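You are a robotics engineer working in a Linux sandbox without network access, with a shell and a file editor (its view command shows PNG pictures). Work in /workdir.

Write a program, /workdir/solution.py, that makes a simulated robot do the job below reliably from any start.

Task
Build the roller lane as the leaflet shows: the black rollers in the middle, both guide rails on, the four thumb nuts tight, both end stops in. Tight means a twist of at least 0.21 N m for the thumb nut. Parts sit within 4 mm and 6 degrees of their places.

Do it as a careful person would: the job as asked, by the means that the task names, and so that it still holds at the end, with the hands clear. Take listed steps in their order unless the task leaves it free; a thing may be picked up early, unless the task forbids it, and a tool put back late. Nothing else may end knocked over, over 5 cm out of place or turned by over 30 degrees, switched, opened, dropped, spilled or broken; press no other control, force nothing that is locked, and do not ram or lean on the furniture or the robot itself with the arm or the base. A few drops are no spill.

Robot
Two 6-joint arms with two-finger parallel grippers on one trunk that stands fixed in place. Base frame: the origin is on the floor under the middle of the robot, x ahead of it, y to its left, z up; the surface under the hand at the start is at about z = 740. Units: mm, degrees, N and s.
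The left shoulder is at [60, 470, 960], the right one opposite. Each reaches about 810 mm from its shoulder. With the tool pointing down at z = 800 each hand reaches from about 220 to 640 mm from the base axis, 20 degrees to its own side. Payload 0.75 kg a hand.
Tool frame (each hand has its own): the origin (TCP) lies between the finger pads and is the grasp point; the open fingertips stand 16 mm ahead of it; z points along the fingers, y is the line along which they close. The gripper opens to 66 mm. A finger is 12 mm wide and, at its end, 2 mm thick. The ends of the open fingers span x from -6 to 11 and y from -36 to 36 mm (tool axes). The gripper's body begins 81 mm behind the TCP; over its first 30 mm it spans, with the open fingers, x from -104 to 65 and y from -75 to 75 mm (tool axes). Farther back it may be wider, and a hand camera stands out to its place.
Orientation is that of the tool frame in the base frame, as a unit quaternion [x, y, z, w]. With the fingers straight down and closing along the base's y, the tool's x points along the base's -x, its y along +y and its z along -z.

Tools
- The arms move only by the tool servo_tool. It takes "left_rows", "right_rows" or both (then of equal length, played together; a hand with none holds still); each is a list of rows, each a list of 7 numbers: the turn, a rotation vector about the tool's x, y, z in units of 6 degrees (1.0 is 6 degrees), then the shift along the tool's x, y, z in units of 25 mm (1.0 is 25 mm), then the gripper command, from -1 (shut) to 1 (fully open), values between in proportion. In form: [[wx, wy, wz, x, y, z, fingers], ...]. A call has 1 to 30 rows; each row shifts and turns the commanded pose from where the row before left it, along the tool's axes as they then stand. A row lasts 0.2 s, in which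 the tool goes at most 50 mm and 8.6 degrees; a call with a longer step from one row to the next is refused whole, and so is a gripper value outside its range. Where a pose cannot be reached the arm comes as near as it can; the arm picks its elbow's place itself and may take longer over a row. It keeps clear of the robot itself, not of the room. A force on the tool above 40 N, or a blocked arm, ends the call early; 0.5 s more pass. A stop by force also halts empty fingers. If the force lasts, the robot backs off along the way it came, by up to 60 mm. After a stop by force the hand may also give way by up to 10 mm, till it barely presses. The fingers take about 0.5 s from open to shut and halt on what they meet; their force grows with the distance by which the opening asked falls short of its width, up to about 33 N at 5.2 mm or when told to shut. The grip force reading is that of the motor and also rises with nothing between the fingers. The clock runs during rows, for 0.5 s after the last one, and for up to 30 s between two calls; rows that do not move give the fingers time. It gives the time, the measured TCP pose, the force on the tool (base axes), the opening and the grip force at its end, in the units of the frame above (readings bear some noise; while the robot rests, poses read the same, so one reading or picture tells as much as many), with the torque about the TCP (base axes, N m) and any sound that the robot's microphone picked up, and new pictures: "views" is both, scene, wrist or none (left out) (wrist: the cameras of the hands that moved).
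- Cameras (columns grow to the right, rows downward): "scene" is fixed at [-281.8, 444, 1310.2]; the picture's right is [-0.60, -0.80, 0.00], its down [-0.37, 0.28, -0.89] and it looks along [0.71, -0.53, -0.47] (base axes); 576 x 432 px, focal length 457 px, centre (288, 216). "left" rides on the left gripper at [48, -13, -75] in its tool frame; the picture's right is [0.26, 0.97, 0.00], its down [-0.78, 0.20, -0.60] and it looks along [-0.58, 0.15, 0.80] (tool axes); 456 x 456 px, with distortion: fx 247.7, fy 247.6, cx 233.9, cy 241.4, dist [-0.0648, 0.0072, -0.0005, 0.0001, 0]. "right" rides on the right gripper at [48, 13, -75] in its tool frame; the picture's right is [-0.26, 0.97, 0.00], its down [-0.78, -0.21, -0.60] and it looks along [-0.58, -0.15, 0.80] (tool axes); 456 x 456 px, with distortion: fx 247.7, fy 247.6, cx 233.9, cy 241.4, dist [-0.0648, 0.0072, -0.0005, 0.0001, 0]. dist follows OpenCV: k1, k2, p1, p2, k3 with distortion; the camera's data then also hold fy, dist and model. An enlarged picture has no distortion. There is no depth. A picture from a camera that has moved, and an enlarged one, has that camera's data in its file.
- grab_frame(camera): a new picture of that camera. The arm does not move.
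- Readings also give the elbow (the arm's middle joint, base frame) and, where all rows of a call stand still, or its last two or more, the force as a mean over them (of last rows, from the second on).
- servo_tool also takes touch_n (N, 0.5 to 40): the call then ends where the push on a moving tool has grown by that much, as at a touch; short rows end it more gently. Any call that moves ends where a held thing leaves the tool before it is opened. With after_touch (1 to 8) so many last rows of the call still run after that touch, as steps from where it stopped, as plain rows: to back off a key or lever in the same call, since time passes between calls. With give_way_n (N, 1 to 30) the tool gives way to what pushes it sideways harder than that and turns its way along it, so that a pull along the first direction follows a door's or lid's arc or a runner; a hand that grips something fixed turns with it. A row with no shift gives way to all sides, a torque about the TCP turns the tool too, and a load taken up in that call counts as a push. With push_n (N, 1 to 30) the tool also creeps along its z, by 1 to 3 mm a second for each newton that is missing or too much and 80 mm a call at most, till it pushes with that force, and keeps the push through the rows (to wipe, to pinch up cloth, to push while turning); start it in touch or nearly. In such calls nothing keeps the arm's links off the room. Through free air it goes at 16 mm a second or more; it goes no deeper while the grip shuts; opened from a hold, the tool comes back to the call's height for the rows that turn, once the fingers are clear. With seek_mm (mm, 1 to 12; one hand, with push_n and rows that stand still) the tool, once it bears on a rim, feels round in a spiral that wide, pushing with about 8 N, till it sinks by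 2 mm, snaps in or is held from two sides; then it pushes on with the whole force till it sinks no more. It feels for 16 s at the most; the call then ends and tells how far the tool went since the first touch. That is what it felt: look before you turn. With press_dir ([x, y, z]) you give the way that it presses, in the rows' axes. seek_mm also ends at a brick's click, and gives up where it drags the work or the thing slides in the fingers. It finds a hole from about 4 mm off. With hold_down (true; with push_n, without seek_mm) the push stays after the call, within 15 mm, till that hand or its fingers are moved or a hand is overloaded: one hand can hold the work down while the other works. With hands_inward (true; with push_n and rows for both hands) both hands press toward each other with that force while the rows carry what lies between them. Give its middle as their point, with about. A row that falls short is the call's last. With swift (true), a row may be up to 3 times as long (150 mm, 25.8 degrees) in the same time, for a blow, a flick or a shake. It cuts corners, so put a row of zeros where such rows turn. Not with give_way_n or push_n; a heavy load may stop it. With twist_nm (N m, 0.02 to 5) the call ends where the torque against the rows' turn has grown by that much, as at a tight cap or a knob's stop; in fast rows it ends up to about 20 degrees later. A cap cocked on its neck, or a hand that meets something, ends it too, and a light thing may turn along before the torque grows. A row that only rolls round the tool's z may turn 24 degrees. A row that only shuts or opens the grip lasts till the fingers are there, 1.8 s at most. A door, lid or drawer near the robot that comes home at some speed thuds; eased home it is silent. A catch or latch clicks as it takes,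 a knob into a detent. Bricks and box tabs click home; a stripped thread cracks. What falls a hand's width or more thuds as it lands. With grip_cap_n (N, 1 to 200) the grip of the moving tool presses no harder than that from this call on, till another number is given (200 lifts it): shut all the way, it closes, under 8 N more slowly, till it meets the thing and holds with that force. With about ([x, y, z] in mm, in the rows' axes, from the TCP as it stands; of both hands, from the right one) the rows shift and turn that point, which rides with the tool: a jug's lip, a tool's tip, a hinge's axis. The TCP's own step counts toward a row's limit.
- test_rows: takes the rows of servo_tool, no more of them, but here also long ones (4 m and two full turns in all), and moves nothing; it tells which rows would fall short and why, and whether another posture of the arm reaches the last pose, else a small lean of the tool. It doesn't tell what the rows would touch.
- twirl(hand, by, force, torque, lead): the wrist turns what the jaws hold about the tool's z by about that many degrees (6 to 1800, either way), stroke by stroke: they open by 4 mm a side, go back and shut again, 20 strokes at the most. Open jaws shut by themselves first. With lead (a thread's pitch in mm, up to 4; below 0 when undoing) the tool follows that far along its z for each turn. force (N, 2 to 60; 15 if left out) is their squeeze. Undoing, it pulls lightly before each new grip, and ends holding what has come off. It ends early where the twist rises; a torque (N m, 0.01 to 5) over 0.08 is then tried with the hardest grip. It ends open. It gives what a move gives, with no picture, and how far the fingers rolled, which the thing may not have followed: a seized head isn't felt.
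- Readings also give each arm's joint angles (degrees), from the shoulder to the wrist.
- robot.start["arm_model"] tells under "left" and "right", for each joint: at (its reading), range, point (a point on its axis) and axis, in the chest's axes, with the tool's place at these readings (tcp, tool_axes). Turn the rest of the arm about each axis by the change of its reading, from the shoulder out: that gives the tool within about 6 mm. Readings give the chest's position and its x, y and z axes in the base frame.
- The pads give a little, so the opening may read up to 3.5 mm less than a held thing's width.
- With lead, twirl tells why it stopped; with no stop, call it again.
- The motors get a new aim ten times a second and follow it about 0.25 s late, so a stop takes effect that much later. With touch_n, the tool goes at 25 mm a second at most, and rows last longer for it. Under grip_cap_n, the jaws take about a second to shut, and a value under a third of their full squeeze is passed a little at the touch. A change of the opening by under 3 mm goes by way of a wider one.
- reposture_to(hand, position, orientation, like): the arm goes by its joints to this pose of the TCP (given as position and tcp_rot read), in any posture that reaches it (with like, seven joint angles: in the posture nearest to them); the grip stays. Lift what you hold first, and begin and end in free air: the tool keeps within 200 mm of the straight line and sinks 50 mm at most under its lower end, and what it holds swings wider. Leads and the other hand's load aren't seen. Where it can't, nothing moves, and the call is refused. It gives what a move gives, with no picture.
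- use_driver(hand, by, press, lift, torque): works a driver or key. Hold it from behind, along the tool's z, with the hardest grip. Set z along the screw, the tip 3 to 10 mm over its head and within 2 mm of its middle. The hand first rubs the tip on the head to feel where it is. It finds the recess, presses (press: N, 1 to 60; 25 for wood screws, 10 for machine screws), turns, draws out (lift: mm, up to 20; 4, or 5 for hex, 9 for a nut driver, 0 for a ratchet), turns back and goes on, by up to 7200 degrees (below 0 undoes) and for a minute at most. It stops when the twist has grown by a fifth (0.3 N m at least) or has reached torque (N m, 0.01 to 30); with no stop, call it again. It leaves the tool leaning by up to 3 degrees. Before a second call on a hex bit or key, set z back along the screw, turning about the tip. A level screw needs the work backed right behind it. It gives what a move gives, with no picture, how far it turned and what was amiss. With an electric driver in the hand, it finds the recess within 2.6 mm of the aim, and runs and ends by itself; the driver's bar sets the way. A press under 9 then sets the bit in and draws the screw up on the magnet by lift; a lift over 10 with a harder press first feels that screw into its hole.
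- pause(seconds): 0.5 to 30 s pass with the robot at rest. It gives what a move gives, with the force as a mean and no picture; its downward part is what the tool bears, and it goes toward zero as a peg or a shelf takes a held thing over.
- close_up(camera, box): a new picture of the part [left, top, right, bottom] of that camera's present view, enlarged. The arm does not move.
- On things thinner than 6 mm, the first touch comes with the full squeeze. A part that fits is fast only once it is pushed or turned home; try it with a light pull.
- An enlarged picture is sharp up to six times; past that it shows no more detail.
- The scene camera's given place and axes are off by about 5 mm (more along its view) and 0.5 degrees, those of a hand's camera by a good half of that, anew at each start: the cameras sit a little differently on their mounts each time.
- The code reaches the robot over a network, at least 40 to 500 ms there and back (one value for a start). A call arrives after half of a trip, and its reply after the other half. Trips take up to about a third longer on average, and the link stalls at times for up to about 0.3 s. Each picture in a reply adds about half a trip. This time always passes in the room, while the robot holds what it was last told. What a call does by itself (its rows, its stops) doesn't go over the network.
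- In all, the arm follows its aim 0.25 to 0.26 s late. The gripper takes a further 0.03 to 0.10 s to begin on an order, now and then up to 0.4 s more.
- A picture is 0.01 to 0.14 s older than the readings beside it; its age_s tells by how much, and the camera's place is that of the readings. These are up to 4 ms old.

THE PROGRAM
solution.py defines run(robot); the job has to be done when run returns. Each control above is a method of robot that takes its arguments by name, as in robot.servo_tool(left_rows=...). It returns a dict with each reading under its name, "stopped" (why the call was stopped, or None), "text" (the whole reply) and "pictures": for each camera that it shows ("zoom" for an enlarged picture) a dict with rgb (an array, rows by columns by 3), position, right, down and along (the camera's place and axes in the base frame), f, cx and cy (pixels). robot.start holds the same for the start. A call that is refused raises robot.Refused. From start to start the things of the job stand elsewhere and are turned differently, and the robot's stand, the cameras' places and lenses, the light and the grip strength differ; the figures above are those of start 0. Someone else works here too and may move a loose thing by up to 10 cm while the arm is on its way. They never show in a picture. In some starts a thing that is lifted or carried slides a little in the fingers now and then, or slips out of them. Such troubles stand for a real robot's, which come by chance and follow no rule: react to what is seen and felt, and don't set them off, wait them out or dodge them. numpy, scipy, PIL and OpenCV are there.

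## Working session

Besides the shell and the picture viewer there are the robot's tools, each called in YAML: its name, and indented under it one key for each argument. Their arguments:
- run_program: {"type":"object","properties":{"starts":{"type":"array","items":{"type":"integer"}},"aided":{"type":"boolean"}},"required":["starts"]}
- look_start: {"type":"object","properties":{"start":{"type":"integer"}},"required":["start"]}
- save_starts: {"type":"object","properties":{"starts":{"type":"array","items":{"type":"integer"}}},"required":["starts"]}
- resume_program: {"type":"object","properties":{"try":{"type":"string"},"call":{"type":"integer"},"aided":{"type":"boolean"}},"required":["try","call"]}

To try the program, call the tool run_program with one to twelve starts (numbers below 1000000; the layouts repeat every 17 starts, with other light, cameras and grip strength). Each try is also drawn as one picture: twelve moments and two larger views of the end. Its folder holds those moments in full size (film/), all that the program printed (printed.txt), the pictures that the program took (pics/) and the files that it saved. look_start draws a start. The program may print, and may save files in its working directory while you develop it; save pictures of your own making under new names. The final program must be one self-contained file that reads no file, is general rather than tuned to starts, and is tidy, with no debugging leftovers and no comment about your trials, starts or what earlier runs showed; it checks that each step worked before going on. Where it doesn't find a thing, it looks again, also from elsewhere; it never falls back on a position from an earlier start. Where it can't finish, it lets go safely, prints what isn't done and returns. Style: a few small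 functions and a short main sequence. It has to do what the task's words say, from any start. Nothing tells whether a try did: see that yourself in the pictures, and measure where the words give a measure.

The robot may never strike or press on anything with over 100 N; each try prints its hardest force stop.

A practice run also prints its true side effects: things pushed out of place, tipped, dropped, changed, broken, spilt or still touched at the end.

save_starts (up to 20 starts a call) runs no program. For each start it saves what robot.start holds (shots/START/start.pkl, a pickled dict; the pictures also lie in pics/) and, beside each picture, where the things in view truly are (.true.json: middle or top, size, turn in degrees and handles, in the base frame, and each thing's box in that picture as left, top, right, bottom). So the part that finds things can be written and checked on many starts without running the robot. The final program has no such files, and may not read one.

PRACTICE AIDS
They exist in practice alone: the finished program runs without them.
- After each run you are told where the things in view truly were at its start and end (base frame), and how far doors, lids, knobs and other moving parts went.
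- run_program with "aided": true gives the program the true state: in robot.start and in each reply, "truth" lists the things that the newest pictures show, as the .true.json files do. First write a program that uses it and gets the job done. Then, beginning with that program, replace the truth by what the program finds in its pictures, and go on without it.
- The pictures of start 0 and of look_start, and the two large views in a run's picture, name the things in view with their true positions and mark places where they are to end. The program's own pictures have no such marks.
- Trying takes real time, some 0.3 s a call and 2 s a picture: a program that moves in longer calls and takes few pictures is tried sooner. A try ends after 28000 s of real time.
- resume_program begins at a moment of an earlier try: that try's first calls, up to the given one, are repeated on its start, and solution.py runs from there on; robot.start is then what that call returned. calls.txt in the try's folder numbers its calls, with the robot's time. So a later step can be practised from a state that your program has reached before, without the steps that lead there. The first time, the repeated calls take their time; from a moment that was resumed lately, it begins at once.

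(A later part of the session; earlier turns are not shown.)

run_program:
  starts: [200,201,202,204,205,206,209,210,212,214,215,216]
  aided: true

```text
start 200: the program ran to its end; ended at 1433 s after 883 calls; force stops 0; side effects: none; picture: runs/034_start200/film.png
truly, at the start (base frame, mm): short steel roller middle [428.0, 385.0, 771.0], turned 180.0 degrees; short rubber roller middle [584.0, 385.0, 771.0], turned 180.0 degrees; short rubber roller middle [662.0, 385.0, 771.0], turned 180.0 degrees; short steel roller middle [506.0, 385.0, 771.0], turned 180.0 degrees; guide rail middle [380.0, 90.0, 758.0], turned -80.0 degrees; guide rail middle [463.0, 103.0, 758.0], turned 89.0 degrees; end stop middle [602.0, -290.0, 786.0], turned 0.0 degrees; end stop middle [658.0, -290.0, 786.0], turned 0.0 degrees; thumb nut middle [412.0, -405.0, 749.0], turned -35.0 degrees; thumb nut middle [448.0, -164.0, 749.0], turned -17.0 degrees; thumb nut middle [386.0, -159.0, 749.0], turned 87.0 degrees; thumb nut middle [594.0, 69.0, 749.0], turned 63.0 degrees
truly, at the end (base frame, mm): short steel roller middle [596.0, 163.0, 794.0], turned -90.0 degrees; short rubber roller middle [597.0, 12.0, 794.0], turned -90.0 degrees; short rubber roller middle [594.0, 87.0, 794.0], turned -90.0 degrees; short steel roller middle [506.0, 385.0, 771.0], turned -180.0 degrees; guide rail middle [684.0, 50.0, 818.0], turned -90.0 degrees; guide rail middle [506.0, 50.0, 818.0], turned -90.0 degrees; end stop middle [595.0, 239.0, 794.0], turned 90.0 degrees; end stop middle [596.0, -140.0, 794.0], turned -90.0 degrees; thumb nut middle [685.0, 200.0, 821.0], turned 86.0 degrees; thumb nut middle [505.0, -100.0, 821.0], turned -13.0 degrees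; thumb nut middle [685.0, -100.0, 821.0], turned -3.0 degrees; thumb nut middle [549.0, 420.0, 754.0], turned 93.0 degrees
Not done: steel roller 1, far right thumb nut, near right thumb nut, far left thumb nut, near left thumb nut

start 201: the program ran to its end; ended at 1076 s after 721 calls; force stops 0; side effects: none; picture: runs/034_start201/film.png
truly, at the start (base frame, mm): short steel roller middle [278.0, 435.0, 771.0], turned 180.0 degrees; short rubber roller middle [434.0, 435.0, 771.0], turned 180.0 degrees; short rubber roller middle [512.0, 435.0, 771.0], turned 180.0 degrees; short steel roller middle [356.0, 435.0, 771.0], turned 180.0 degrees; guide rail middle [222.0, -4.0, 758.0], turned -93.0 degrees; guide rail middle [301.0, 115.0, 758.0], turned 94.0 degrees; end stop middle [452.0, -240.0, 786.0], turned 0.0 degrees; end stop middle [508.0, -240.0, 786.0], turned 0.0 degrees; thumb nut middle [331.0, -221.0, 755.0], turned -85.0 degrees; thumb nut middle [319.0, -312.0, 749.0], turned 33.0 degrees; thumb nut middle [297.0, -102.0, 749.0], turned 50.0 degrees; thumb nut middle [209.0, -223.0, 749.0], turned 37.0 degrees
truly, at the end (base frame, mm): short steel roller middle [445.0, 212.0, 794.0], turned 90.0 degrees; short rubber roller middle [446.0, 62.0, 794.0], turned 90.0 degrees; short rubber roller middle [445.0, 137.0, 794.0], turned -90.0 degrees; short steel roller middle [445.0, -12.0, 794.0], turned -90.0 degrees; guide rail middle [355.0, 100.0, 818.0], turned -90.0 degrees; guide rail middle [535.0, 100.0, 818.0], turned 90.0 degrees; end stop middle [446.0, 290.0, 794.0], turned -90.0 degrees; end stop middle [445.0, -91.0, 794.0], turned 90.0 degrees; thumb nut middle [535.0, -50.0, 821.0], turned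 -175.0 degrees; thumb nut middle [355.0, 250.0, 821.0], turned -87.0 degrees; thumb nut middle [355.0, -50.0, 821.0], turned 43.0 degrees; thumb nut middle [535.0, 250.0, 821.0], turned -143.0 degrees
Not done: far right thumb nut, near right thumb nut, far left thumb nut, near left thumb nut

start 202: the program ran to its end; ended at 1346 s after 747 calls; force stops 0; side effects: none; picture: runs/034_start202/film.png
truly, at the start (base frame, mm): short steel roller middle [278.0, 335.0, 771.0], turned 180.0 degrees; short rubber roller middle [434.0, 335.0, 771.0], turned 180.0 degrees; short rubber roller middle [512.0, 335.0, 771.0], turned 180.0 degrees; short steel roller middle [356.0, 335.0, 771.0], turned 180.0 degrees; guide rail middle [221.0, 53.0, 758.0], turned 90.0 degrees; guide rail middle [278.0, 9.0, 758.0], turned -92.0 degrees; end stop middle [452.0, -340.0, 786.0], turned 0.0 degrees; end stop middle [508.0, -340.0, 786.0], turned 0.0 degrees; thumb nut middle [305.0, -208.0, 749.0], turned -100.0 degrees; thumb nut middle [481.0, -81.0, 749.0], turned 3.0 degrees; thumb nut middle [319.0, -311.0, 755.0], turned -97.0 degrees; leaflet middle [688.0, 118.0, 873.0], turned -86.0 degrees
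truly, at the end (base frame, mm): short steel roller middle [446.0, -113.0, 794.0], turned -90.0 degrees; short rubber roller middle [444.0, -38.0, 794.0], turned -90.0 degrees; short rubber roller middle [446.0, 37.0, 794.0], turned -90.0 degrees; short steel roller middle [444.0, 113.0, 794.0], turned -90.0 degrees; guide rail middle [534.0, 0.0, 818.0], turned 90.0 degrees; guide rail middle [184.0, 38.0, 748.0], turned -29.0 degrees; end stop middle [446.0, -190.0, 794.0], turned -90.0 degrees; end stop middle [446.0, 190.0, 794.0], turned -90.0 degrees; thumb nut middle [355.0, -150.0, 821.0], turned -101.0 degrees; thumb nut middle [355.0, 150.0, 821.0], turned 16.0 degrees; thumb nut middle [535.0, -150.0, 821.0], turned 160.0 degrees
Not done: near guide rail, far right thumb nut, near right thumb nut, far left thumb nut, near left thumb nut

start 204: the program ran to its end; ended at 1130 s after 684 calls; force stops 0; side effects: none; picture: runs/034_start204/film.png
truly, at the start (base frame, mm): short steel roller middle [328.0, 285.0, 771.0], turned -180.0 degrees; short rubber roller middle [484.0, 285.0, 771.0], turned -180.0 degrees; short rubber roller middle [562.0, 285.0, 771.0], turned -180.0 degrees; short steel roller middle [406.0, 285.0, 771.0], turned -180.0 degrees; guide rail middle [264.0, -154.0, 758.0], turned -90.0 degrees; guide rail middle [347.0, -10.0, 758.0], turned -93.0 degrees; end stop middle [502.0, -390.0, 786.0], turned 0.0 degrees; end stop middle [558.0, -390.0, 786.0], turned 0.0 degrees; thumb nut middle [350.0, -248.0, 749.0], turned 61.0 degrees; thumb nut middle [345.0, -313.0, 755.0], turned -93.0 degrees; thumb nut middle [347.0, -362.0, 755.0], turned -176.0 degrees; thumb nut middle [289.0, -458.0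, 749.0], turned -155.0 degrees
truly, at the end (base frame, mm): short steel roller middle [496.0, 62.0, 794.0], turned 90.0 degrees; short rubber roller middle [496.0, -88.0, 794.0], turned -90.0 degrees; short rubber roller middle [495.0, -12.0, 794.0], turned -90.0 degrees; short steel roller middle [494.0, -163.0, 794.0], turned -90.0 degrees; guide rail middle [406.0, -50.0, 818.0], turned -90.0 degrees; guide rail middle [586.0, -50.0, 818.0], turned -90.0 degrees; end stop middle [286.0, 2.0, 742.0], turned 179.0 degrees; end stop middle [495.0, 140.0, 794.0], turned 90.0 degrees; thumb nut middle [405.0, 100.0, 821.0], turned -105.0 degrees; thumb nut middle [405.0, -200.0, 821.0], turned -92.0 degrees; thumb nut middle [585.0, -200.0, 821.0], turned -42.0 degrees; thumb nut middle [585.0, 100.0, 821.0], turned 138.0 degrees
Not done: far right thumb nut, near right thumb nut, far left thumb nut, near left thumb nut, right end stop

start 205: the program ran to its end; ended at 1606 s after 996 calls; force stops 0; side effects: none; picture: runs/034_start205/film.png
truly, at the start (base frame, mm): short steel roller middle [428.0, 285.0, 771.0], turned 180.0 degrees; short rubber roller middle [584.0, 285.0, 771.0], turned 180.0 degrees; short rubber roller middle [662.0, 285.0, 771.0], turned 180.0 degrees; short steel roller middle [506.0, 285.0, 771.0], turned 180.0 degrees; guide rail middle [383.0, -40.0, 758.0], turned -93.0 degrees; guide rail middle [453.0, -74.0, 758.0], turned -87.0 degrees; end stop middle [602.0, -390.0, 786.0], turned 0.0 degrees; end stop middle [658.0, -390.0, 786.0], turned 0.0 degrees; thumb nut middle [384.0, -428.0, 749.0], turned 161.0 degrees; thumb nut middle [401.0, -523.0, 749.0], turned -93.0 degrees; thumb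 nut middle [373.0, -269.0, 749.0], turned -75.0 degrees; thumb nut middle [454.0, -281.0, 749.0], turned -3.0 degrees
truly, at the end (base frame, mm): short steel roller middle [595.0, 62.0, 794.0], turned -90.0 degrees; short rubber roller middle [596.0, -87.0, 794.0], turned -90.0 degrees; short rubber roller middle [596.0, -13.0, 794.0], turned 90.0 degrees; short steel roller middle [595.0, -163.0, 794.0], turned -90.0 degrees; guide rail middle [684.0, -50.0, 818.0], turned -90.0 degrees; guide rail middle [504.0, -50.0, 818.0], turned -90.0 degrees; end stop middle [596.0, 140.0, 794.0], turned 90.0 degrees; end stop middle [596.0, -240.0, 794.0], turned -90.0 degrees; thumb nut middle [505.0, 100.0, 821.0], turned 134.0 degrees; thumb nut middle [685.0, 100.0, 821.0], turned 13.0 degrees; thumb nut middle [505.0, -200.0, 821.0], turned -76.0 degrees
Not done: far right thumb nut, near right thumb nut, far left thumb nut, near left thumb nut

start 206: the program ran to its end; ended at 1230 s after 747 calls; force stops 0; side effects: none; picture: runs/034_start206/film.png
truly, at the start (base frame, mm): short steel roller middle [378.0, 235.0, 771.0], turned -180.0 degrees; short rubber roller middle [534.0, 235.0, 771.0], turned -180.0 degrees; short rubber roller middle [612.0, 235.0, 771.0], turned -180.0 degrees; short steel roller middle [456.0, 235.0, 771.0], turned -180.0 degrees; guide rail middle [311.0, -87.0, 758.0], turned -91.0 degrees; guide rail middle [398.0, -148.0, 758.0], turned -89.0 degrees; end stop middle [552.0, -440.0, 786.0], turned 0.0 degrees; end stop middle [608.0, -440.0, 786.0], turned 0.0 degrees; thumb nut middle [318.0, -468.0, 749.0], turned 94.0 degrees; thumb nut middle [404.0, -392.0, 755.0], turned -155.0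 degrees; thumb nut middle [476.0, -508.0, 749.0], turned -67.0 degrees; thumb nut middle [306.0, -339.0, 749.0], turned 67.0 degrees
truly, at the end (base frame, mm): short steel roller middle [545.0, 12.0, 794.0], turned -90.0 degrees; short rubber roller middle [545.0, -137.0, 794.0], turned -90.0 degrees; short rubber roller middle [546.0, -62.0, 794.0], turned -90.0 degrees; short steel roller middle [546.0, -213.0, 794.0], turned 90.0 degrees; guide rail middle [454.0, -101.0, 818.0], turned -90.0 degrees; guide rail middle [635.0, -100.0, 818.0], turned -90.0 degrees; end stop middle [546.0, 89.0, 794.0], turned 90.0 degrees; end stop middle [546.0, -291.0, 794.0], turned -90.0 degrees; thumb nut middle [635.0, 50.0, 821.0], turned -26.0 degrees; thumb nut middle [455.0, -250.0, 821.0], turned -156.0 degrees; thumb nut middle [455.0, 50.0, 821.0], turned -83.0 degrees; thumb nut middle [635.0, -250.0, 821.0], turned -72.0 degrees
Not done: far right thumb nut, near right thumb nut, far left thumb nut, near left thumb nut

start 209: the program ran to its end; ended at 1800 s after 829 calls; force stops 0; side effects: none; picture: runs/034_start209/film.png
truly, at the start (base frame, mm): short steel roller middle [328.0, 235.0, 771.0], turned 180.0 degrees; short rubber roller middle [484.0, 235.0, 771.0], turned 180.0 degrees; short rubber roller middle [562.0, 235.0, 771.0], turned 180.0 degrees; short steel roller middle [406.0, 235.0, 771.0], turned 180.0 degrees; guide rail middle [281.0, -141.0, 758.0], turned -86.0 degrees; guide rail middle [355.0, -110.0, 758.0], turned -93.0 degrees; end stop middle [502.0, -440.0, 786.0], turned 0.0 degrees; end stop middle [558.0, -440.0, 786.0], turned 0.0 degrees; thumb nut middle [378.0, -323.0, 749.0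], turned -118.0 degrees; thumb nut middle [266.0, -349.0, 749.0], turned -108.0 degrees; thumb nut middle [380.0, -422.0, 755.0], turned 160.0 degrees; thumb nut middle [354.0, -515.0, 749.0], turned 23.0 degrees
truly, at the end (base frame, mm): short steel roller middle [493.0, 12.0, 794.0], turned -90.0 degrees; short rubber roller middle [494.0, -138.0, 794.0], turned 90.0 degrees; short rubber roller middle [495.0, -62.0, 794.0], turned -90.0 degrees; short steel roller middle [494.0, -212.0, 794.0], turned -90.0 degrees; guide rail middle [405.0, -99.0, 818.0], turned -90.0 degrees; end stop middle [496.0, -290.0, 794.0], turned -90.0 degrees; end stop middle [495.0, 90.0, 794.0], turned 90.0 degrees; thumb nut middle [585.0, -250.0, 821.0], turned 125.0 degrees; thumb nut middle [585.0, 50.0, 821.0], turned 174.0 degrees; thumb nut middle [623.0, -276.0, 749.0], turned -166.0 degrees; thumb nut middle [534.0, -379.0, 754.0], turned -30.0 degrees
Not done: far guide rail, far right thumb nut, near right thumb nut, far left thumb nut, near left thumb nut

start 210: the program ran to its end; ended at 1616 s after 739 calls; force stops 0; side effects: track rail on the floor; picture: runs/034_start210/film.png
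truly, at the start (base frame, mm): short steel roller middle [328.0, 385.0, 771.0], turned -180.0 degrees; short rubber roller middle [484.0, 385.0, 771.0], turned -180.0 degrees; short rubber roller middle [562.0, 385.0, 771.0], turned -180.0 degrees; short steel roller middle [406.0, 385.0, 771.0], turned -180.0 degrees; guide rail middle [284.0, 92.0, 758.0], turned 97.0 degrees; guide rail middle [350.0, 75.0, 758.0], turned -91.0 degrees; end stop middle [502.0, -290.0, 786.0], turned 0.0 degrees; end stop middle [558.0, -290.0, 786.0], turned 0.0 degrees; thumb nut middle [296.0, -297.0, 750.0], turned 84.0 degrees; thumb nut middle [321.0, -148.0, 749.0], turned 40.0 degrees; thumb nut middle [273.0, -223.0, 749.0], turned 177.0 degrees; thumb nut middle [379.0, -387.0, 749.0], turned -133.0 degrees
truly, at the end (base frame, mm): short steel roller middle [497.0, -63.0, 794.0], turned -90.0 degrees; short rubber roller middle [495.0, 13.0, 794.0], turned -90.0 degrees; short rubber roller middle [496.0, 87.0, 794.0], turned -90.0 degrees; short steel roller middle [496.0, 163.0, 794.0], turned -90.0 degrees; guide rail middle [585.0, 51.0, 818.0], turned -90.0 degrees; end stop middle [376.0, 36.0, 781.0], turned 2.0 degrees; end stop middle [494.0, -140.0, 794.0], turned -90.0 degrees; thumb nut middle [585.0, -100.0, 821.0], turned 85.0 degrees; thumb nut middle [405.0, -100.0, 821.0], turned 176.0 degrees; thumb nut middle [405.0, 200.0, 821.0], turned 8.0 degrees
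Not done: near guide rail, far right thumb nut, near right thumb nut, far left thumb nut, near left thumb nut, left end stop

start 212: the program ran to its end; ended at 1492 s after 744 calls; force stops 0; side effects: none; picture: runs/034_start212/film.png
truly, at the start (base frame, mm): short steel roller middle [378.0, 335.0, 771.0], turned 180.0 degrees; short rubber roller middle [534.0, 335.0, 771.0], turned 180.0 degrees; short rubber roller middle [612.0, 335.0, 771.0], turned 180.0 degrees; short steel roller middle [456.0, 335.0, 771.0], turned 180.0 degrees; guide rail middle [324.0, -85.0, 758.0], turned 95.0 degrees; guide rail middle [387.0, -27.0, 758.0], turned -90.0 degrees; end stop middle [552.0, -340.0, 786.0], turned 0.0 degrees; end stop middle [608.0, -340.0, 786.0], turned 0.0 degrees; thumb nut middle [461.0, -490.0, 749.0], turned 139.0 degrees; thumb nut middle [415.0, -322.0, 755.0], turned 114.0 degrees; thumb nut middle [489.0, -427.0, 749.0], turned 82.0 degrees; thumb nut middle [514.0, -203.0, 749.0], turned 3.0 degrees
truly, at the end (base frame, mm): short steel roller middle [545.0, 113.0, 794.0], turned -90.0 degrees; short rubber roller middle [547.0, -37.0, 794.0], turned -90.0 degrees; short rubber roller middle [544.0, 38.0, 794.0], turned -90.0 degrees; short steel roller middle [545.0, -112.0, 794.0], turned -90.0 degrees; guide rail middle [634.0, 1.0, 818.0], turned 90.0 degrees; guide rail middle [425.0, -11.0, 758.0], turned -89.0 degrees; end stop middle [545.0, -190.0, 794.0], turned 90.0 degrees; end stop middle [545.0, 190.0, 794.0], turned 90.0 degrees; thumb nut middle [455.0, -150.0, 821.0], turned 78.0 degrees; thumb nut middle [635.0, -150.0, 821.0], turned -126.0 degrees; thumb nut middle [455.0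, 150.0, 821.0], turned -73.0 degrees
Not done: near guide rail, far right thumb nut, near right thumb nut, far left thumb nut, near left thumb nut

start 214: the program ran to its end; ended at 2070 s after 1028 calls; force stops 0; side effects: none; picture: runs/034_start214/film.png
truly, at the start (base frame, mm): short steel roller middle [378.0, 385.0, 771.0], turned -180.0 degrees; short rubber roller middle [534.0, 385.0, 771.0], turned -180.0 degrees; short rubber roller middle [612.0, 385.0, 771.0], turned -180.0 degrees; short steel roller middle [456.0, 385.0, 771.0], turned -180.0 degrees; guide rail middle [321.0, 41.0, 758.0], turned -88.0 degrees; guide rail middle [394.0, 84.0, 758.0], turned -93.0 degrees; end stop middle [552.0, -290.0, 786.0], turned 0.0 degrees; end stop middle [608.0, -290.0, 786.0], turned 0.0 degrees; thumb nut middle [360.0, -178.0, 749.0], turned 56.0 degrees; thumb nut middle [355.0, -385.0, 749.0], turned -168.0 degrees; thumb nut middle [411.0, -371.0, 749.0], turned -97.0 degrees; thumb nut middle [572.0, 55.0, 749.0], turned 23.0 degrees
truly, at the end (base frame, mm): short steel roller middle [545.0, -62.0, 794.0], turned -90.0 degrees; short rubber roller middle [545.0, 13.0, 794.0], turned -90.0 degrees; short rubber roller middle [543.0, 87.0, 794.0], turned -90.0 degrees; short steel roller middle [545.0, 163.0, 794.0], turned -90.0 degrees; guide rail middle [456.0, 49.0, 818.0], turned 90.0 degrees; guide rail middle [635.0, 50.0, 818.0], turned -90.0 degrees; end stop middle [546.0, 239.0, 794.0], turned 90.0 degrees; end stop middle [545.0, -139.0, 794.0], turned 90.0 degrees; thumb nut middle [635.0, -100.0, 821.0], turned 103.0 degrees; thumb nut middle [455.0, -100.0, 821.0], turned 143.0 degrees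; thumb nut middle [635.0, 200.0, 821.0], turned -158.0 degrees
Not done: far right thumb nut, near right thumb nut, far left thumb nut, near left thumb nut

start 215: the program ran to its end; ended at 1204 s after 728 calls; force stops 0; side effects: none; picture: runs/034_start215/film.png
truly, at the start (base frame, mm): short steel roller middle [328.0, 285.0, 771.0], turned 180.0 degrees; short rubber roller middle [484.0, 285.0, 771.0], turned 180.0 degrees; short rubber roller middle [562.0, 285.0, 771.0], turned 180.0 degrees; short steel roller middle [406.0, 285.0, 771.0], turned 180.0 degrees; guide rail middle [278.0, -35.0, 758.0], turned -92.0 degrees; guide rail middle [341.0, -44.0, 758.0], turned -87.0 degrees; end stop middle [502.0, -390.0, 786.0], turned 0.0 degrees; end stop middle [558.0, -390.0, 786.0], turned 0.0 degrees; thumb nut middle [381.0, -522.0, 749.0], turned -143.0 degrees; thumb nut middle [362.0, -358.0, 755.0], turned -4.0 degrees; thumb nut middle [277.0, -366.0, 749.0], turned -161.0 degrees; thumb nut middle [295.0, -253.0, 749.0], turned -42.0 degrees
truly, at the end (base frame, mm): short steel roller middle [494.0, 62.0, 794.0], turned 90.0 degrees; short rubber roller middle [495.0, -87.0, 794.0], turned -90.0 degrees; short rubber roller middle [494.0, -12.0, 794.0], turned -90.0 degrees; short steel roller middle [494.0, -162.0, 794.0], turned -90.0 degrees; guide rail middle [406.0, -49.0, 818.0], turned -90.0 degrees; guide rail middle [584.0, -51.0, 818.0], turned -90.0 degrees; end stop middle [496.0, 140.0, 794.0], turned 90.0 degrees; end stop middle [496.0, -239.0, 794.0], turned -90.0 degrees; thumb nut middle [405.0, -200.0, 821.0], turned -159.0 degrees; thumb nut middle [585.0, -200.0, 821.0], turned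 64.0 degrees; thumb nut middle [585.0, 100.0, 821.0], turned -127.0 degrees
Not done: far right thumb nut, near right thumb nut, far left thumb nut, near left thumb nut

start 216: the program ran to its end; ended at 1493 s after 836 calls; force stops 0; side effects: none; picture: runs/034_start216/film.png
truly, at the start (base frame, mm): short steel roller middle [278.0, 335.0, 771.0], turned -180.0 degrees; short rubber roller middle [434.0, 335.0, 771.0], turned -180.0 degrees; short rubber roller middle [512.0, 335.0, 771.0], turned -180.0 degrees; short steel roller middle [356.0, 335.0, 771.0], turned -180.0 degrees; guide rail middle [236.0, 5.0, 758.0], turned -86.0 degrees; guide rail middle [298.0, 39.0, 758.0], turned -90.0 degrees; end stop middle [452.0, -340.0, 786.0], turned 0.0 degrees; end stop middle [508.0, -340.0, 786.0], turned 0.0 degrees; thumb nut middle [281.0, -201.0, 749.0], turned 89.0 degrees; thumb nut middle [461.0, -27.0, 749.0], turned -153.0 degrees; thumb nut middle [346.0, -435.0, 749.0], turned -132.0 degrees; thumb nut middle [398.0, -210.0, 749.0], turned 89.0 degrees; leaflet middle [716.0, -118.0, 873.0], turned -99.0 degrees
truly, at the end (base frame, mm): short steel roller middle [447.0, -112.0, 794.0], turned -90.0 degrees; short rubber roller middle [447.0, -38.0, 794.0], turned -90.0 degrees; short rubber roller middle [447.0, 37.0, 794.0], turned -90.0 degrees; short steel roller middle [447.0, 112.0, 794.0], turned -90.0 degrees; guide rail middle [355.0, -1.0, 818.0], turned -90.0 degrees; guide rail middle [536.0, 1.0, 818.0], turned -90.0 degrees; end stop middle [446.0, -189.0, 794.0], turned 90.0 degrees; end stop middle [445.0, 190.0, 794.0], turned -90.0 degrees; thumb nut middle [535.0, -150.0, 821.0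], turned 58.0 degrees; thumb nut middle [535.0, 150.0, 821.0], turned 105.0 degrees; thumb nut middle [355.0, -150.0, 821.0], turned 34.0 degrees
Not done: far right thumb nut, near right thumb nut, far left thumb nut, near left thumb nut
```

```bash
cd /workdir && for d in runs/034_*; do echo "== $d"; grep -E "^DROP|LANDED|TROUBLE|CRASH|GIVEUP|FILLED.* [1-9]$|^END" $d/trace.txt | sed -e 's/the \(left\|right\) arm was stopped on its way/stopped/' | grep -v "TROUBLE stopped" | cut -c1-130; done
```

```text
== runs/034_start200
DROP nut left row 18 of 35 at [-66.92 384.68 103.91] op 0.00 call 52
LANDED nut [-46. 370.  14.] 93.00 90 call 59
TROUBLE no more of these can be found: nut call 115
GIVEUP steel roller 1
DROP rail left row 1 of 24 at [-214.72   34.41   86.59] op 0.00 call 251
LANDED rail [-215.   42.   18.] -81.00 0 call 258
FILLED far guide rail 1
DROP rail left row 23 of 25 at [-88.98  -0.24 102.5 ] op 0.10 call 322
LANDED rail [-156.   38.    8.] 73.00 106 call 330
FILLED near guide rail 1
DROP nut right row 2 of 40 at [-142.02 -208.92  110.69] op 0.00 call 424
LANDED nut [-146. -212.    9.] -17.00 0 call 432
LANDED nut [-46. 370.  14.] 93.00 90 call 432
FILLED far right thumb nut 1
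DROP nut right row 7 of 21 at [-120.94 -183.74   93.  ] op 0.00 call 496
LANDED nut [-133. -198.    9.] -27.00 0 call 503
LANDED nut [-46. 370.  14.] 93.00 90 call 503
FILLED near right thumb nut 1
DROP nut right row 9 of 21 at [-154.83 -226.36   52.82] op 0.00 call 563
LANDED nut [-145. -289.   15.] 10.00 0 call 570
LANDED nut [-46. 370.  14.] 93.00 90 call 570
FILLED far left thumb nut 1
TROUBLE no part is known for the near left thumb nut call 640
TROUBLE no part is known for the near left thumb nut call 640
TROUBLE no part is known for the near left thumb nut call 640
TROUBLE no part is known for the near left thumb nut call 640
TROUBLE no part is known for the near left thumb nut call 640
TROUBLE no part is known for the near left thumb nut call 640
GIVEUP near left thumb nut
DROP stop right row 5 of 23 at [  -3.08 -292.62   89.73] op 0.00 call 656
LANDED stop [   2. -332.   46.] 0.00 7 call 664
FILLED left end stop 1
DROP stop right row 19 of 32 at [  14.49 -250.62  100.92] op 0.10 call 760
LANDED stop [ -25. -232.    9.] -90.00 90 call 768
TROUBLE the right end stop does not get to its place call 796
FILLED right end stop 2
END calls 883 cpu 435.95 MB 385
== runs/034_start201
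DROP black left row 5 of 25 at [ 69.9  298.81 115.42] op 0.00 call 129
LANDED black [ 66. 333.  31.] 1.00 90 call 136
FILLED black roller 3 1
TROUBLE the rail does not sit right call 313
TROUBLE things are not where they were call 318
FILLED near guide rail 2
DROP stop right row 9 of 26 at [  47.61 -282.11   93.83] op 0.00 call 638
LANDED stop [ -23. -321.   18.] 180.00 100 call 645
FILLED right end stop 1
END calls 721 cpu 131.19 MB 383
== runs/034_start202
DROP nut right row 3 of 32 at [ 35.12 -80.83 116.45] op 0.00 call 43
LANDED nut [ 36. -81.   9.] 3.00 0 call 50
FILLED steel roller 1 1
TROUBLE the left hand was stopped call 222
FILLED steel roller 4 1
DROP rail left row 11 of 19 at [-19.82 -29.57 125.03] op 0.30 call 284
LANDED rail [-151.  -21.    8.] -84.00 106 call 291
TROUBLE the left hand was stopped call 299
FILLED far guide rail 2
DROP rail right row 24 of 37 at [-114.91   70.12  277.16] op 0.20 call 359
LANDED rail [-261.   38.    8.] -29.00 106 call 366
TROUBLE no hand can bring a part to the place of the near guide rail call 366
TROUBLE no hand can bring a part to the place of the near guide rail call 366
TROUBLE no hand can bring a part to the place of the near guide rail call 366
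TROUBLE no hand can bring a part to the place of the near guide rail call 366
TROUBLE no hand can bring a part to the place of the near guide rail call 366
GIVEUP near guide rail
DROP nut right row 20 of 43 at [  -3.57 -212.85  144.82] op 0.10 call 462
LANDED nut [ -53. -267.   14.] 82.00 90 call 469
FILLED far left thumb nut 1
TROUBLE things are not where they were call 613
FILLED left end stop 1
END calls 747 cpu 385.94 MB 425
== runs/034_start204
FILLED far guide rail 1
DROP nut right row 9 of 22 at [  20.49 -201.95   94.07] op 0.00 call 353
LANDED nut [  -5. -221.    9.] -131.00 0 call 360
FILLED far right thumb nut 1
DROP nut right row 20 of 30 at [-167.27  -71.69   65.63] op 0.00 call 454
LANDED nut [-144. -125.    9.] -177.00 0 call 461
FILLED far left thumb nut 1
DROP nut right row 15 of 34 at [-97.45 -24.63 128.72] op 0.30 call 518
LANDED nut [-128.  -41.    9.] 171.00 0 call 525
FILLED near left thumb nut 1
DROP stop right row 25 of 29 at [-167.57   52.94  120.85] op 0.00 call 586
LANDED stop [-209.   52.    2.] 179.00 90 call 593
FILLED left end stop 1
TROUBLE no hand can bring a part to the place of the right end stop call 675
TROUBLE no hand can bring a part to the place of the right end stop call 677
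TROUBLE no hand can bring a part to the place of the right end stop call 677
TROUBLE no hand can bring a part to the place of the right end stop call 677
TROUBLE no hand can bring a part to the place of the right end stop call 677
TROUBLE no hand can bring a part to the place of the right end stop call 677
GIVEUP right end stop
END calls 684 cpu 135.37 MB 325
== runs/034_start205
DROP steel left row 17 of 18 at [-156.97   65.76  170.33] op 0.00 call 44
LANDED steel [-201.   59.   25.] 18.00 90 call 51
FILLED steel roller 1 1
DROP black left row 7 of 19 at [-79.05 160.54 157.72] op 0.00 call 112
LANDED black [ 27. 215.  37.] -139.00 94 call 119
FILLED black roller 2 1
DROP black left row 13 of 29 at [ 54.72 176.14 127.54] op 0.00 call 194
LANDED black [ -9. 163.  33.] 9.00 90 call 201
FILLED black roller 3 1
DROP rail right row 3 of 23 at [-250.85    9.13  116.51] op 0.20 call 309
LANDED rail [-250.   10.   18.] -82.00 0 call 318
FILLED far guide rail 1
DROP rail right row 3 of 23 at [-199.63  -56.33   98.23] op 0.10 call 388
LANDED rail [-165.  -35.   18.] -87.00 0 call 397
FILLED near guide rail 1
DROP nut right row 22 of 23 at [  91.38 -149.84   97.69] op 0.00 call 460
LANDED nut [ 125. -135.    9.] 146.00 180 call 467
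TROUBLE no more of these can be found: nut call 517
GIVEUP far right thumb nut
DROP nut right row 3 of 17 at [-139.33 -307.93   64.66] op 0.10 call 535
LANDED nut [-259. -367.    9.] 70.00 180 call 542
LANDED nut [ 125. -135.    9.] 146.00 180 call 542
FILLED near right thumb nut 1
DROP stop right row 3 of 29 at [   5.71 -343.29  121.46] op 0.20 call 738
LANDED stop [  11. -346.   46.] 0.00 7 call 745
FILLED left end stop 1
DROP stop right row 7 of 26 at [  54.46 -306.11   91.69] op 0.10 call 840
LANDED stop [ -25. -336.   15.] 180.00 105 call 847
TROUBLE the fingers missed the stop call 867
TROUBLE the fingers missed the stop call 893
FILLED right end stop 3
END calls 996 cpu 430.75 MB 387
== runs/034_start206
DROP black left row 24 of 30 at [ -0.73  36.3  144.83] op 0.00 call 163
LANDED black [ 1. 34. 60.] -92.00 87 call 170
FILLED black roller 3 1
DROP rail right row 1 of 13 at [-190.44   21.13   65.91] op 0.00 call 311
LANDED rail [-230.   13.   18.] -91.00 0 call 320
FILLED near guide rail 1
DROP nut right row 2 of 40 at [-224.57 -367.71  100.96] op 0.10 call 462
LANDED nut [-224. -367.    9.] 94.00 0 call 469
FILLED far left thumb nut 1
DROP stop right row 19 of 31 at [-33.35  -7.48 128.93] op 0.00 call 607
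LANDED stop [-28. -18. 121.] 0.00 0 call 615
FILLED left end stop 1
END calls 747 cpu 141.02 MB 385
== runs/034_start209
DROP black left row 5 of 18 at [-67.17 209.53 135.81] op 0.10 call 115
LANDED black [-10. 275.  31.] -172.00 90 call 122
FILLED black roller 2 1
DROP rail right row 46 of 50 at [ 87.98  -2.9  132.58] op 0.00 call 290
LANDED rail [138. -23.   8.] 85.00 106 call 297
TROUBLE no more of these can be found: rail call 347
GIVEUP far guide rail
DROP nut right row 30 of 33 at [  91.   -149.88  105.01] op 0.00 call 405
LANDED nut [ 128. -176.    9.] -166.00 180 call 412
FILLED far right thumb nut 1
TROUBLE things are not where they were call 499
TROUBLE no more of these can be found: nut call 556
GIVEUP near right thumb nut
DROP nut right row 24 of 51 at [  72.   -261.57  172.16] op 0.00 call 571
LANDED nut [  39. -279.   14.] -30.00 0 call 578
LANDED nut [ 128. -176.    9.] -166.00 180 call 578
FILLED far left thumb nut 1
TROUBLE no hand can bring a part to the place of the near left thumb nut call 639
TROUBLE no hand can bring a part to the place of the near left thumb nut call 639
TROUBLE no hand can bring a part to the place of the near left thumb nut call 639
TROUBLE no hand can bring a part to the place of the near left thumb nut call 639
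TROUBLE no hand can bring a part to the place of the near left thumb nut call 639
TROUBLE no hand can bring a part to the place of the near left thumb nut call 639
GIVEUP near left thumb nut
TROUBLE things are not where they were call 647
TROUBLE things are not where they were call 679
TROUBLE things are not where they were call 694
FILLED left end stop 3
END calls 829 cpu 996.82 MB 423
== runs/034_start210
DROP black left row 24 of 28 at [  1.58  34.71 125.14] op 0.00 call 128
LANDED black [ 0. 24. 62.] -99.00 88 call 135
FILLED black roller 3 1
DROP steel left row 12 of 26 at [-12.99 217.09 132.09] op 0.00 call 198
LANDED steel [ -6. 248.  29.] 169.00 94 call 207
FILLED steel roller 4 1
DROP rail left row 13 of 23 at [-30.13  68.97 139.25] op 0.00 call 310
LANDED rail [-330.  243. -732.] -11.00 106 call 317
TROUBLE no more of these can be found: rail call 367
GIVEUP near guide rail
DROP nut right row 5 of 21 at [-106.01 -304.88   47.1 ] op 0.10 call 459
LANDED nut [-169. -445.    9.] 31.00 180 call 466
FILLED far left thumb nut 1
DROP stop right row 21 of 23 at [-118.16  -55.5   100.81] op 0.00 call 616
LANDED stop [-119.  -14.   41.] 2.00 0 call 626
TROUBLE things are not where they were call 660
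TROUBLE things are not where they were call 673
TROUBLE things are not where they were call 685
TROUBLE things are not where they were call 697
TROUBLE things are not where they were call 709
GIVEUP left end stop
DROP stop right row 25 of 26 at [   1.1  -188.18   77.48] op 0.00 call 728
LANDED stop [-119.  -14.   41.] 2.00 0 call 735
LANDED stop [  -1. -190.   54.] -90.00 0 call 735
FILLED right end stop 1
END calls 739 cpu 707.76 MB 421
== runs/034_start212
DROP rail right row 9 of 20 at [-60.45   7.01 131.38] op 0.20 call 240
LANDED rail [-120.  -11.   18.] -89.00 0 call 247
FILLED far guide rail 1
TROUBLE no hand can bring a part to the place of the near guide rail call 291
TROUBLE no hand can bring a part to the place of the near guide rail call 293
TROUBLE no hand can bring a part to the place of the near guide rail call 293
TROUBLE no hand can bring a part to the place of the near guide rail call 293
TROUBLE no hand can bring a part to the place of the near guide rail call 293
TROUBLE no hand can bring a part to the place of the near guide rail call 293
GIVEUP near guide rail
DROP nut right row 5 of 49 at [ -57.39 -422.92  124.46] op 0.00 call 385
LANDED nut [ -57. -426.    9.] 81.00 0 call 392
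FILLED far left thumb nut 1
DROP stop right row 13 of 25 at [ -44.46 -109.79  114.5 ] op 0.10 call 560
LANDED stop [ -41. -240.   11.] -19.00 84 call 568
FILLED left end stop 1
END calls 744 cpu 522.49 MB 383
== runs/034_start214
TROUBLE things are not where they were call 39
FILLED steel roller 1 1
DROP steel left row 0 of 26 at [-86.87 335.33  91.83] op 0.00 call 237
LANDED steel [-90. 333.  31.] 179.00 90 call 244
TROUBLE things are not where they were call 252
TROUBLE things are not where they were call 285
TROUBLE things are not where they were call 334
FILLED steel roller 4 4
DROP rail left row 1 of 23 at [-221.33  -12.14   84.12] op 0.00 call 404
LANDED rail [-222.   -7.   18.] -88.00 0 call 411
FILLED far guide rail 1
DROP nut right row 5 of 19 at [-180.13 -221.32  121.95] op 0.00 call 518
LANDED nut [-184. -227.    9.] 57.00 0 call 525
FILLED far right thumb nut 1
DROP nut left row 0 of 25 at [-180.68  458.08   38.32] op 0.00 call 625
LANDED nut [-192.  482.   14.] -47.00 90 call 632
TROUBLE things are not where they were call 660
FILLED far left thumb nut 2
DROP stop right row 16 of 52 at [  61.07 -274.32   68.59] op 0.10 call 868
LANDED stop [  91. -292.   18.] 0.00 84 call 875
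TROUBLE the right end stop does not get to its place call 906
TROUBLE the right end stop does not get to its place call 922
TROUBLE the right end stop does not get to its place call 961
FILLED right end stop 4
END calls 1028 cpu 782.17 MB 412
== runs/034_start215
DROP black left row 22 of 53 at [ 60.73 184.24 129.79] op 0.00 call 154
LANDED black [-13. 100.  30.] -137.00 86 call 162
FILLED black roller 3 1
DROP rail right row 6 of 19 at [-129.81   15.47  128.65] op 0.20 call 260
LANDED rail [-154.    5.   18.] -87.00 0 call 269
FILLED far guide rail 1
DROP rail right row 1 of 12 at [-174.06   20.56   70.47] op 0.10 call 329
LANDED rail [-215.   17.   18.] -92.00 0 call 338
FILLED near guide rail 1
DROP nut right row 27 of 30 at [  91.94 -148.55  104.8 ] op 0.00 call 406
LANDED nut [ 103. -274.    9.] -9.00 180 call 413
FILLED far right thumb nut 1
DROP nut right row 15 of 19 at [ -89.25 -148.42  117.6 ] op 0.00 call 474
LANDED nut [-239. -141.   12.] -113.00 38 call 482
FILLED near right thumb nut 1
TROUBLE no hand can bring a part to the place of the near left thumb nut call 593
TROUBLE no hand can bring a part to the place of the near left thumb nut call 593
TROUBLE no hand can bring a part to the place of the near left thumb nut call 593
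TROUBLE no hand can bring a part to the place of the near left thumb nut call 593
TROUBLE no hand can bring a part to the place of the near left thumb nut call 593
TROUBLE no hand can bring a part to the place of the near left thumb nut call 593
GIVEUP near left thumb nut
END calls 728 cpu 358.15 MB 325
== runs/034_start216
DROP rail left row 11 of 12 at [-87.7   -1.3  102.87] op 0.00 call 281
LANDED rail [-68.  12.  84.] -90.00 62 call 289
TROUBLE no free way for the left arm call 305
TROUBLE no free way for the left arm call 319
TROUBLE no free way for the left arm call 333
TROUBLE the rail does not sit right call 382
FILLED near guide rail 5
DROP nut right row 11 of 19 at [ -79.62 -171.86  127.83] op 0.30 call 476
LANDED nut [-217. -504.   14.] -89.00 90 call 484
TROUBLE things are not where they were call 492
FILLED near right thumb nut 2
DROP nut right row 30 of 38 at [-210.4    -2.62  112.33] op 0.20 call 554
LANDED nut [-189.  -20.    9.] -34.00 0 call 564
FILLED far left thumb nut 1
DROP nut right row 4 of 23 at [-142.11 -422.57   59.51] op 0.20 call 619
LANDED nut [-215. -444.    9.] -94.00 180 call 626
FILLED near left thumb nut 1
DROP stop right row 13 of 27 at [ -23.16 -165.35  126.74] op 0.10 call 702
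LANDED stop [ -10. -272.   46.] -1.00 0 call 709
FILLED left end stop 1
END calls 836 cpu 354.90 MB 423
```

```bash
cd /workdir && f(){ awk -v a=$2 -v b=$3 '/call [0-9]+$/{n=$NF} n>=a && n<=b' runs/034_start$1/trace.txt | grep -vE "^   down|^travel|candidate|^   know" | cut -c1-220; }; echo 201; f 201 280 330; echo; echo 202; f 202 190 310; grep -E "STOP|TEXT" runs/034_start202/trace.txt | cut -c1-250
```

```text
201
TROUBLE the rail does not sit right call 313
MOVE left rail [358.43  97.48 801.7 ] -> near guide rail [-90.   0.  60.] cost 0.00 grip 2.50 0.00 tilt 0.00 call 313
denied rail [358.61  97.52 801.7 ] 0.36 59
sight rail [-0.03  0.18  0.   -0.   -0.03 -0.05] [0.36 59] [err [ 0.4  -0.03  1.7 ] true [-90.   0.  78.] -90.00 0]
TROUBLE things are not where they were call 318
FILLED near guide rail 2
MOVE right nut [ 333.85 -224.82  744.72] -> far right thumb nut [  90. -150.   64.] cost 0.17 grip -1.96 25.00 tilt 0.00 call 325
sight nut [ 0.2   1.33  0.47 -0.2   0.11  0.04] [1.00 93] [err [-0.15  0.25 -0.43] true [-114. -321.   15.] -85.00 0]
sight nut [ 0.23 -0.61  0.56 -0.22 -0.14  0.15] [0.98 96] [err [ 0.05 -0.31  0.14] true [-114. -321.   15.] -85.00 0]
gripped nut [-0.61  0.31  0.39  0.16 -0.04 -0.  ] 26.70
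locate nut [-0.12  0.17  0.4   0.15 -0.33 -0.21] [[1.00 70] [1.00 8] [1.00 44]]
in hand [err [-0.26  0.18  0.42] true [  89. -150.  105.] -175.00 0]
locate nut [-0.12  0.04 -0.73  0.46  0.19 -0.02] [[0.96 92] [0.94 18] [0.85 84]]
PLACED far right thumb nut [0.13 -1.73 0.50] [err [-0.08 -0.05  0.17] true [  90. -150.   81.] -175.00 0]
FILLED far right thumb nut 0

202
MOVE left steel [360.17 325.92 771.  ] -> steel roller 4 [  0.  112.5  54.5] cost 0.00 grip 2.50 0.00 tilt 0.00 call 206
sight steel [ 0.41 -0.04  0.26 -0.05  0.18  0.03] [0.82 143] [err [0.04 0.41 0.26] true [-89. 335.  31.] 180.00 90]
sight steel [ 1.59 -0.19 -0.22  0.03 -0.33  0.03] [0.85 168] [err [0.23 2.01 0.03] true [-89. 335.  31.] 180.00 90]
gripped steel [ 0.14 -0.15 -0.08  0.23  0.02 -0.1 ] 48.90
   STOP 220 servo_tool stopped in row 7 (left hand): the held thing left the tool; the commanded pose is now the measured one
TROUBLE the left hand was stopped call 222
   lengthwise [[steel -16]]
MOVE left steel [361.87 324.21 770.87] -> steel roller 4 [  0.  112.5  54.5] cost 0.00 grip 2.50 0.00 tilt 0.00 call 229
sight steel [ 0.01  0.39  0.17  0.02 -0.3  -0.26] [0.84 134] [err [0.09 0.28 0.04] true [-87. 333.  31.] -180.00 90]
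sight steel [ 1.44 -0.11 -0.23 -0.01  0.25  0.04] [0.85 168] [err [-0.03 -1.16 -0.18] true [-87. 333.  31.] -180.00 90]
gripped steel [ 0.01 -0.64  0.39 -0.34 -0.02  0.09] 48.80
locate steel [-2.26 -0.3  -4.36  0.49 -0.65 -0.09] [[0.37 175] [0.37 210] [0.47 104]]
  hunted [-1.83 -0.56 -9.41  2.78 -0.62  0.11] [[0.93 169] [0.80 213] [0.81 131]]
  hunted [-1.83 -0.55 -9.43  3.7  -0.62  0.11] [[0.92 170] [0.80 215] [0.83 132]]
  hunted [-1.84 -0.57 -9.4  -8.27 -0.64  0.03] [[0.93 169] [0.80 210] [0.84 126]]
in hand [err [-0.18 -0.24 -0.35] true [ -2. 111.  88.] -88.00 89]
locate steel [-0.6   0.15  0.    3.71 -0.05  0.07] [[0.81 148] [0.85 196] [0.91 85]]
PLACED steel roller 4 [0.25 -0.91 0] [err [ 0.4  -0.35  0.5 ] true [ -1. 113.  54.] -90.00 90]
FILLED steel roller 4 1
MOVE left rail [281.95  -0.39 739.5 ] -> far guide rail [90.  0. 60.] cost 1.14 grip -32.83 30.00 tilt 0.00 call 266
sight rail [-0.74  0.15  0.43  0.12 -0.09 -0.06] [1.00 119] [err [-0.41 -1.11 -0.07] true [-167.    9.   18.] -92.00 0]
sight rail [-0.29 -0.   -0.68 -0.02  0.21 -0.02] [1.00 118] [err [-0.42 -1.34 -0.75] true [-167.    9.   18.] -92.00 0]
gripped rail [-1.22  0.86 -0.32 -0.44 -0.17  0.26] 5.50
DROP rail left row 11 of 19 at [-19.82 -29.57 125.03] op 0.30 call 284
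TROUBLE the left arm was stopped on its way call 284
LANDED rail [-151.  -21.    8.] -84.00 106 call 291
   lengthwise [[rail 21]]
MOVE left rail [224.49  44.54 740.3 ] -> far guide rail [90.  0. 60.] cost 5.76 grip -96.50 0.00 tilt 5.00 call 291
sight rail [ 0.5   0.7   0.39 -0.07  0.43 -0.  ] [0.99 199] [err [ 0.28 -0.07  0.68] true [-224.   53.   18.] 90.00 0]
   REACH 297 servo_tool [left hand out of reach, approached as far as the arm can: row 5 (row 5: the arm would meet the robot's body; short by 4.0 mm and 0.0 degrees)]
   TEXT 297 [left hand out of reach, approached as far as the arm can: row 5 (row 5: the arm would meet the robot's body; short by 4.0 mm and 0.0 degrees)]
TROUBLE the left hand was stopped call 299
MOVE left rail [225.19  44.04 740.68] -> far guide rail [90.  0. 60.] cost 4.75 grip -65.17 15.00 tilt 5.00 call 299
sight rail [ 0.3  -0.13 -0.13 -0.   -0.02 -0.05] [1.00 146] [err [ 0.14 -0.36  0.55] true [-224.   53.   18.] 90.00 0]
sight rail [ 0.75  0.03 -0.23  0.41 -0.21  0.06] [1.00 164] [err [ 0.04 -1.04  0.32] true [-224.   53.   18.] 90.00 0]
gripped rail [-0.52 -0.41  0.07 -0.05 -0.38 -0.35] 5.40
locate rail [-2.03  1.11 -2.88 -0.02  3.78  0.38] [[0.86 97] [0.81 119] [0.90 164]]
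in hand [err [ 0.72 -0.03  0.33] true [ 91.   1. 118.] 90.00 6]
locate rail [ 0.39  0.06 -0.87  0.56  0.22  0.16] [[0.80 120] [0.99 108] [0.58 89]]
PLACED far guide rail [0.61 -1.30 0.61] [err [ 0.88 -0.45 -0.87] true [89.  0. 78.] 90.00 0]
FILLED far guide rail 2
   STOP 220 servo_tool stopped in row 7 (left hand): the held thing left the tool; the commanded pose is now the measured one
   TEXT 297 [left hand out of reach, approached as far as the arm can: row 5 (row 5: the arm would meet the robot's body; short by 4.0 mm and 0.0 degrees)]
   TEXT 357 [heard: thud]
   TEXT 460 [heard: thud]
```

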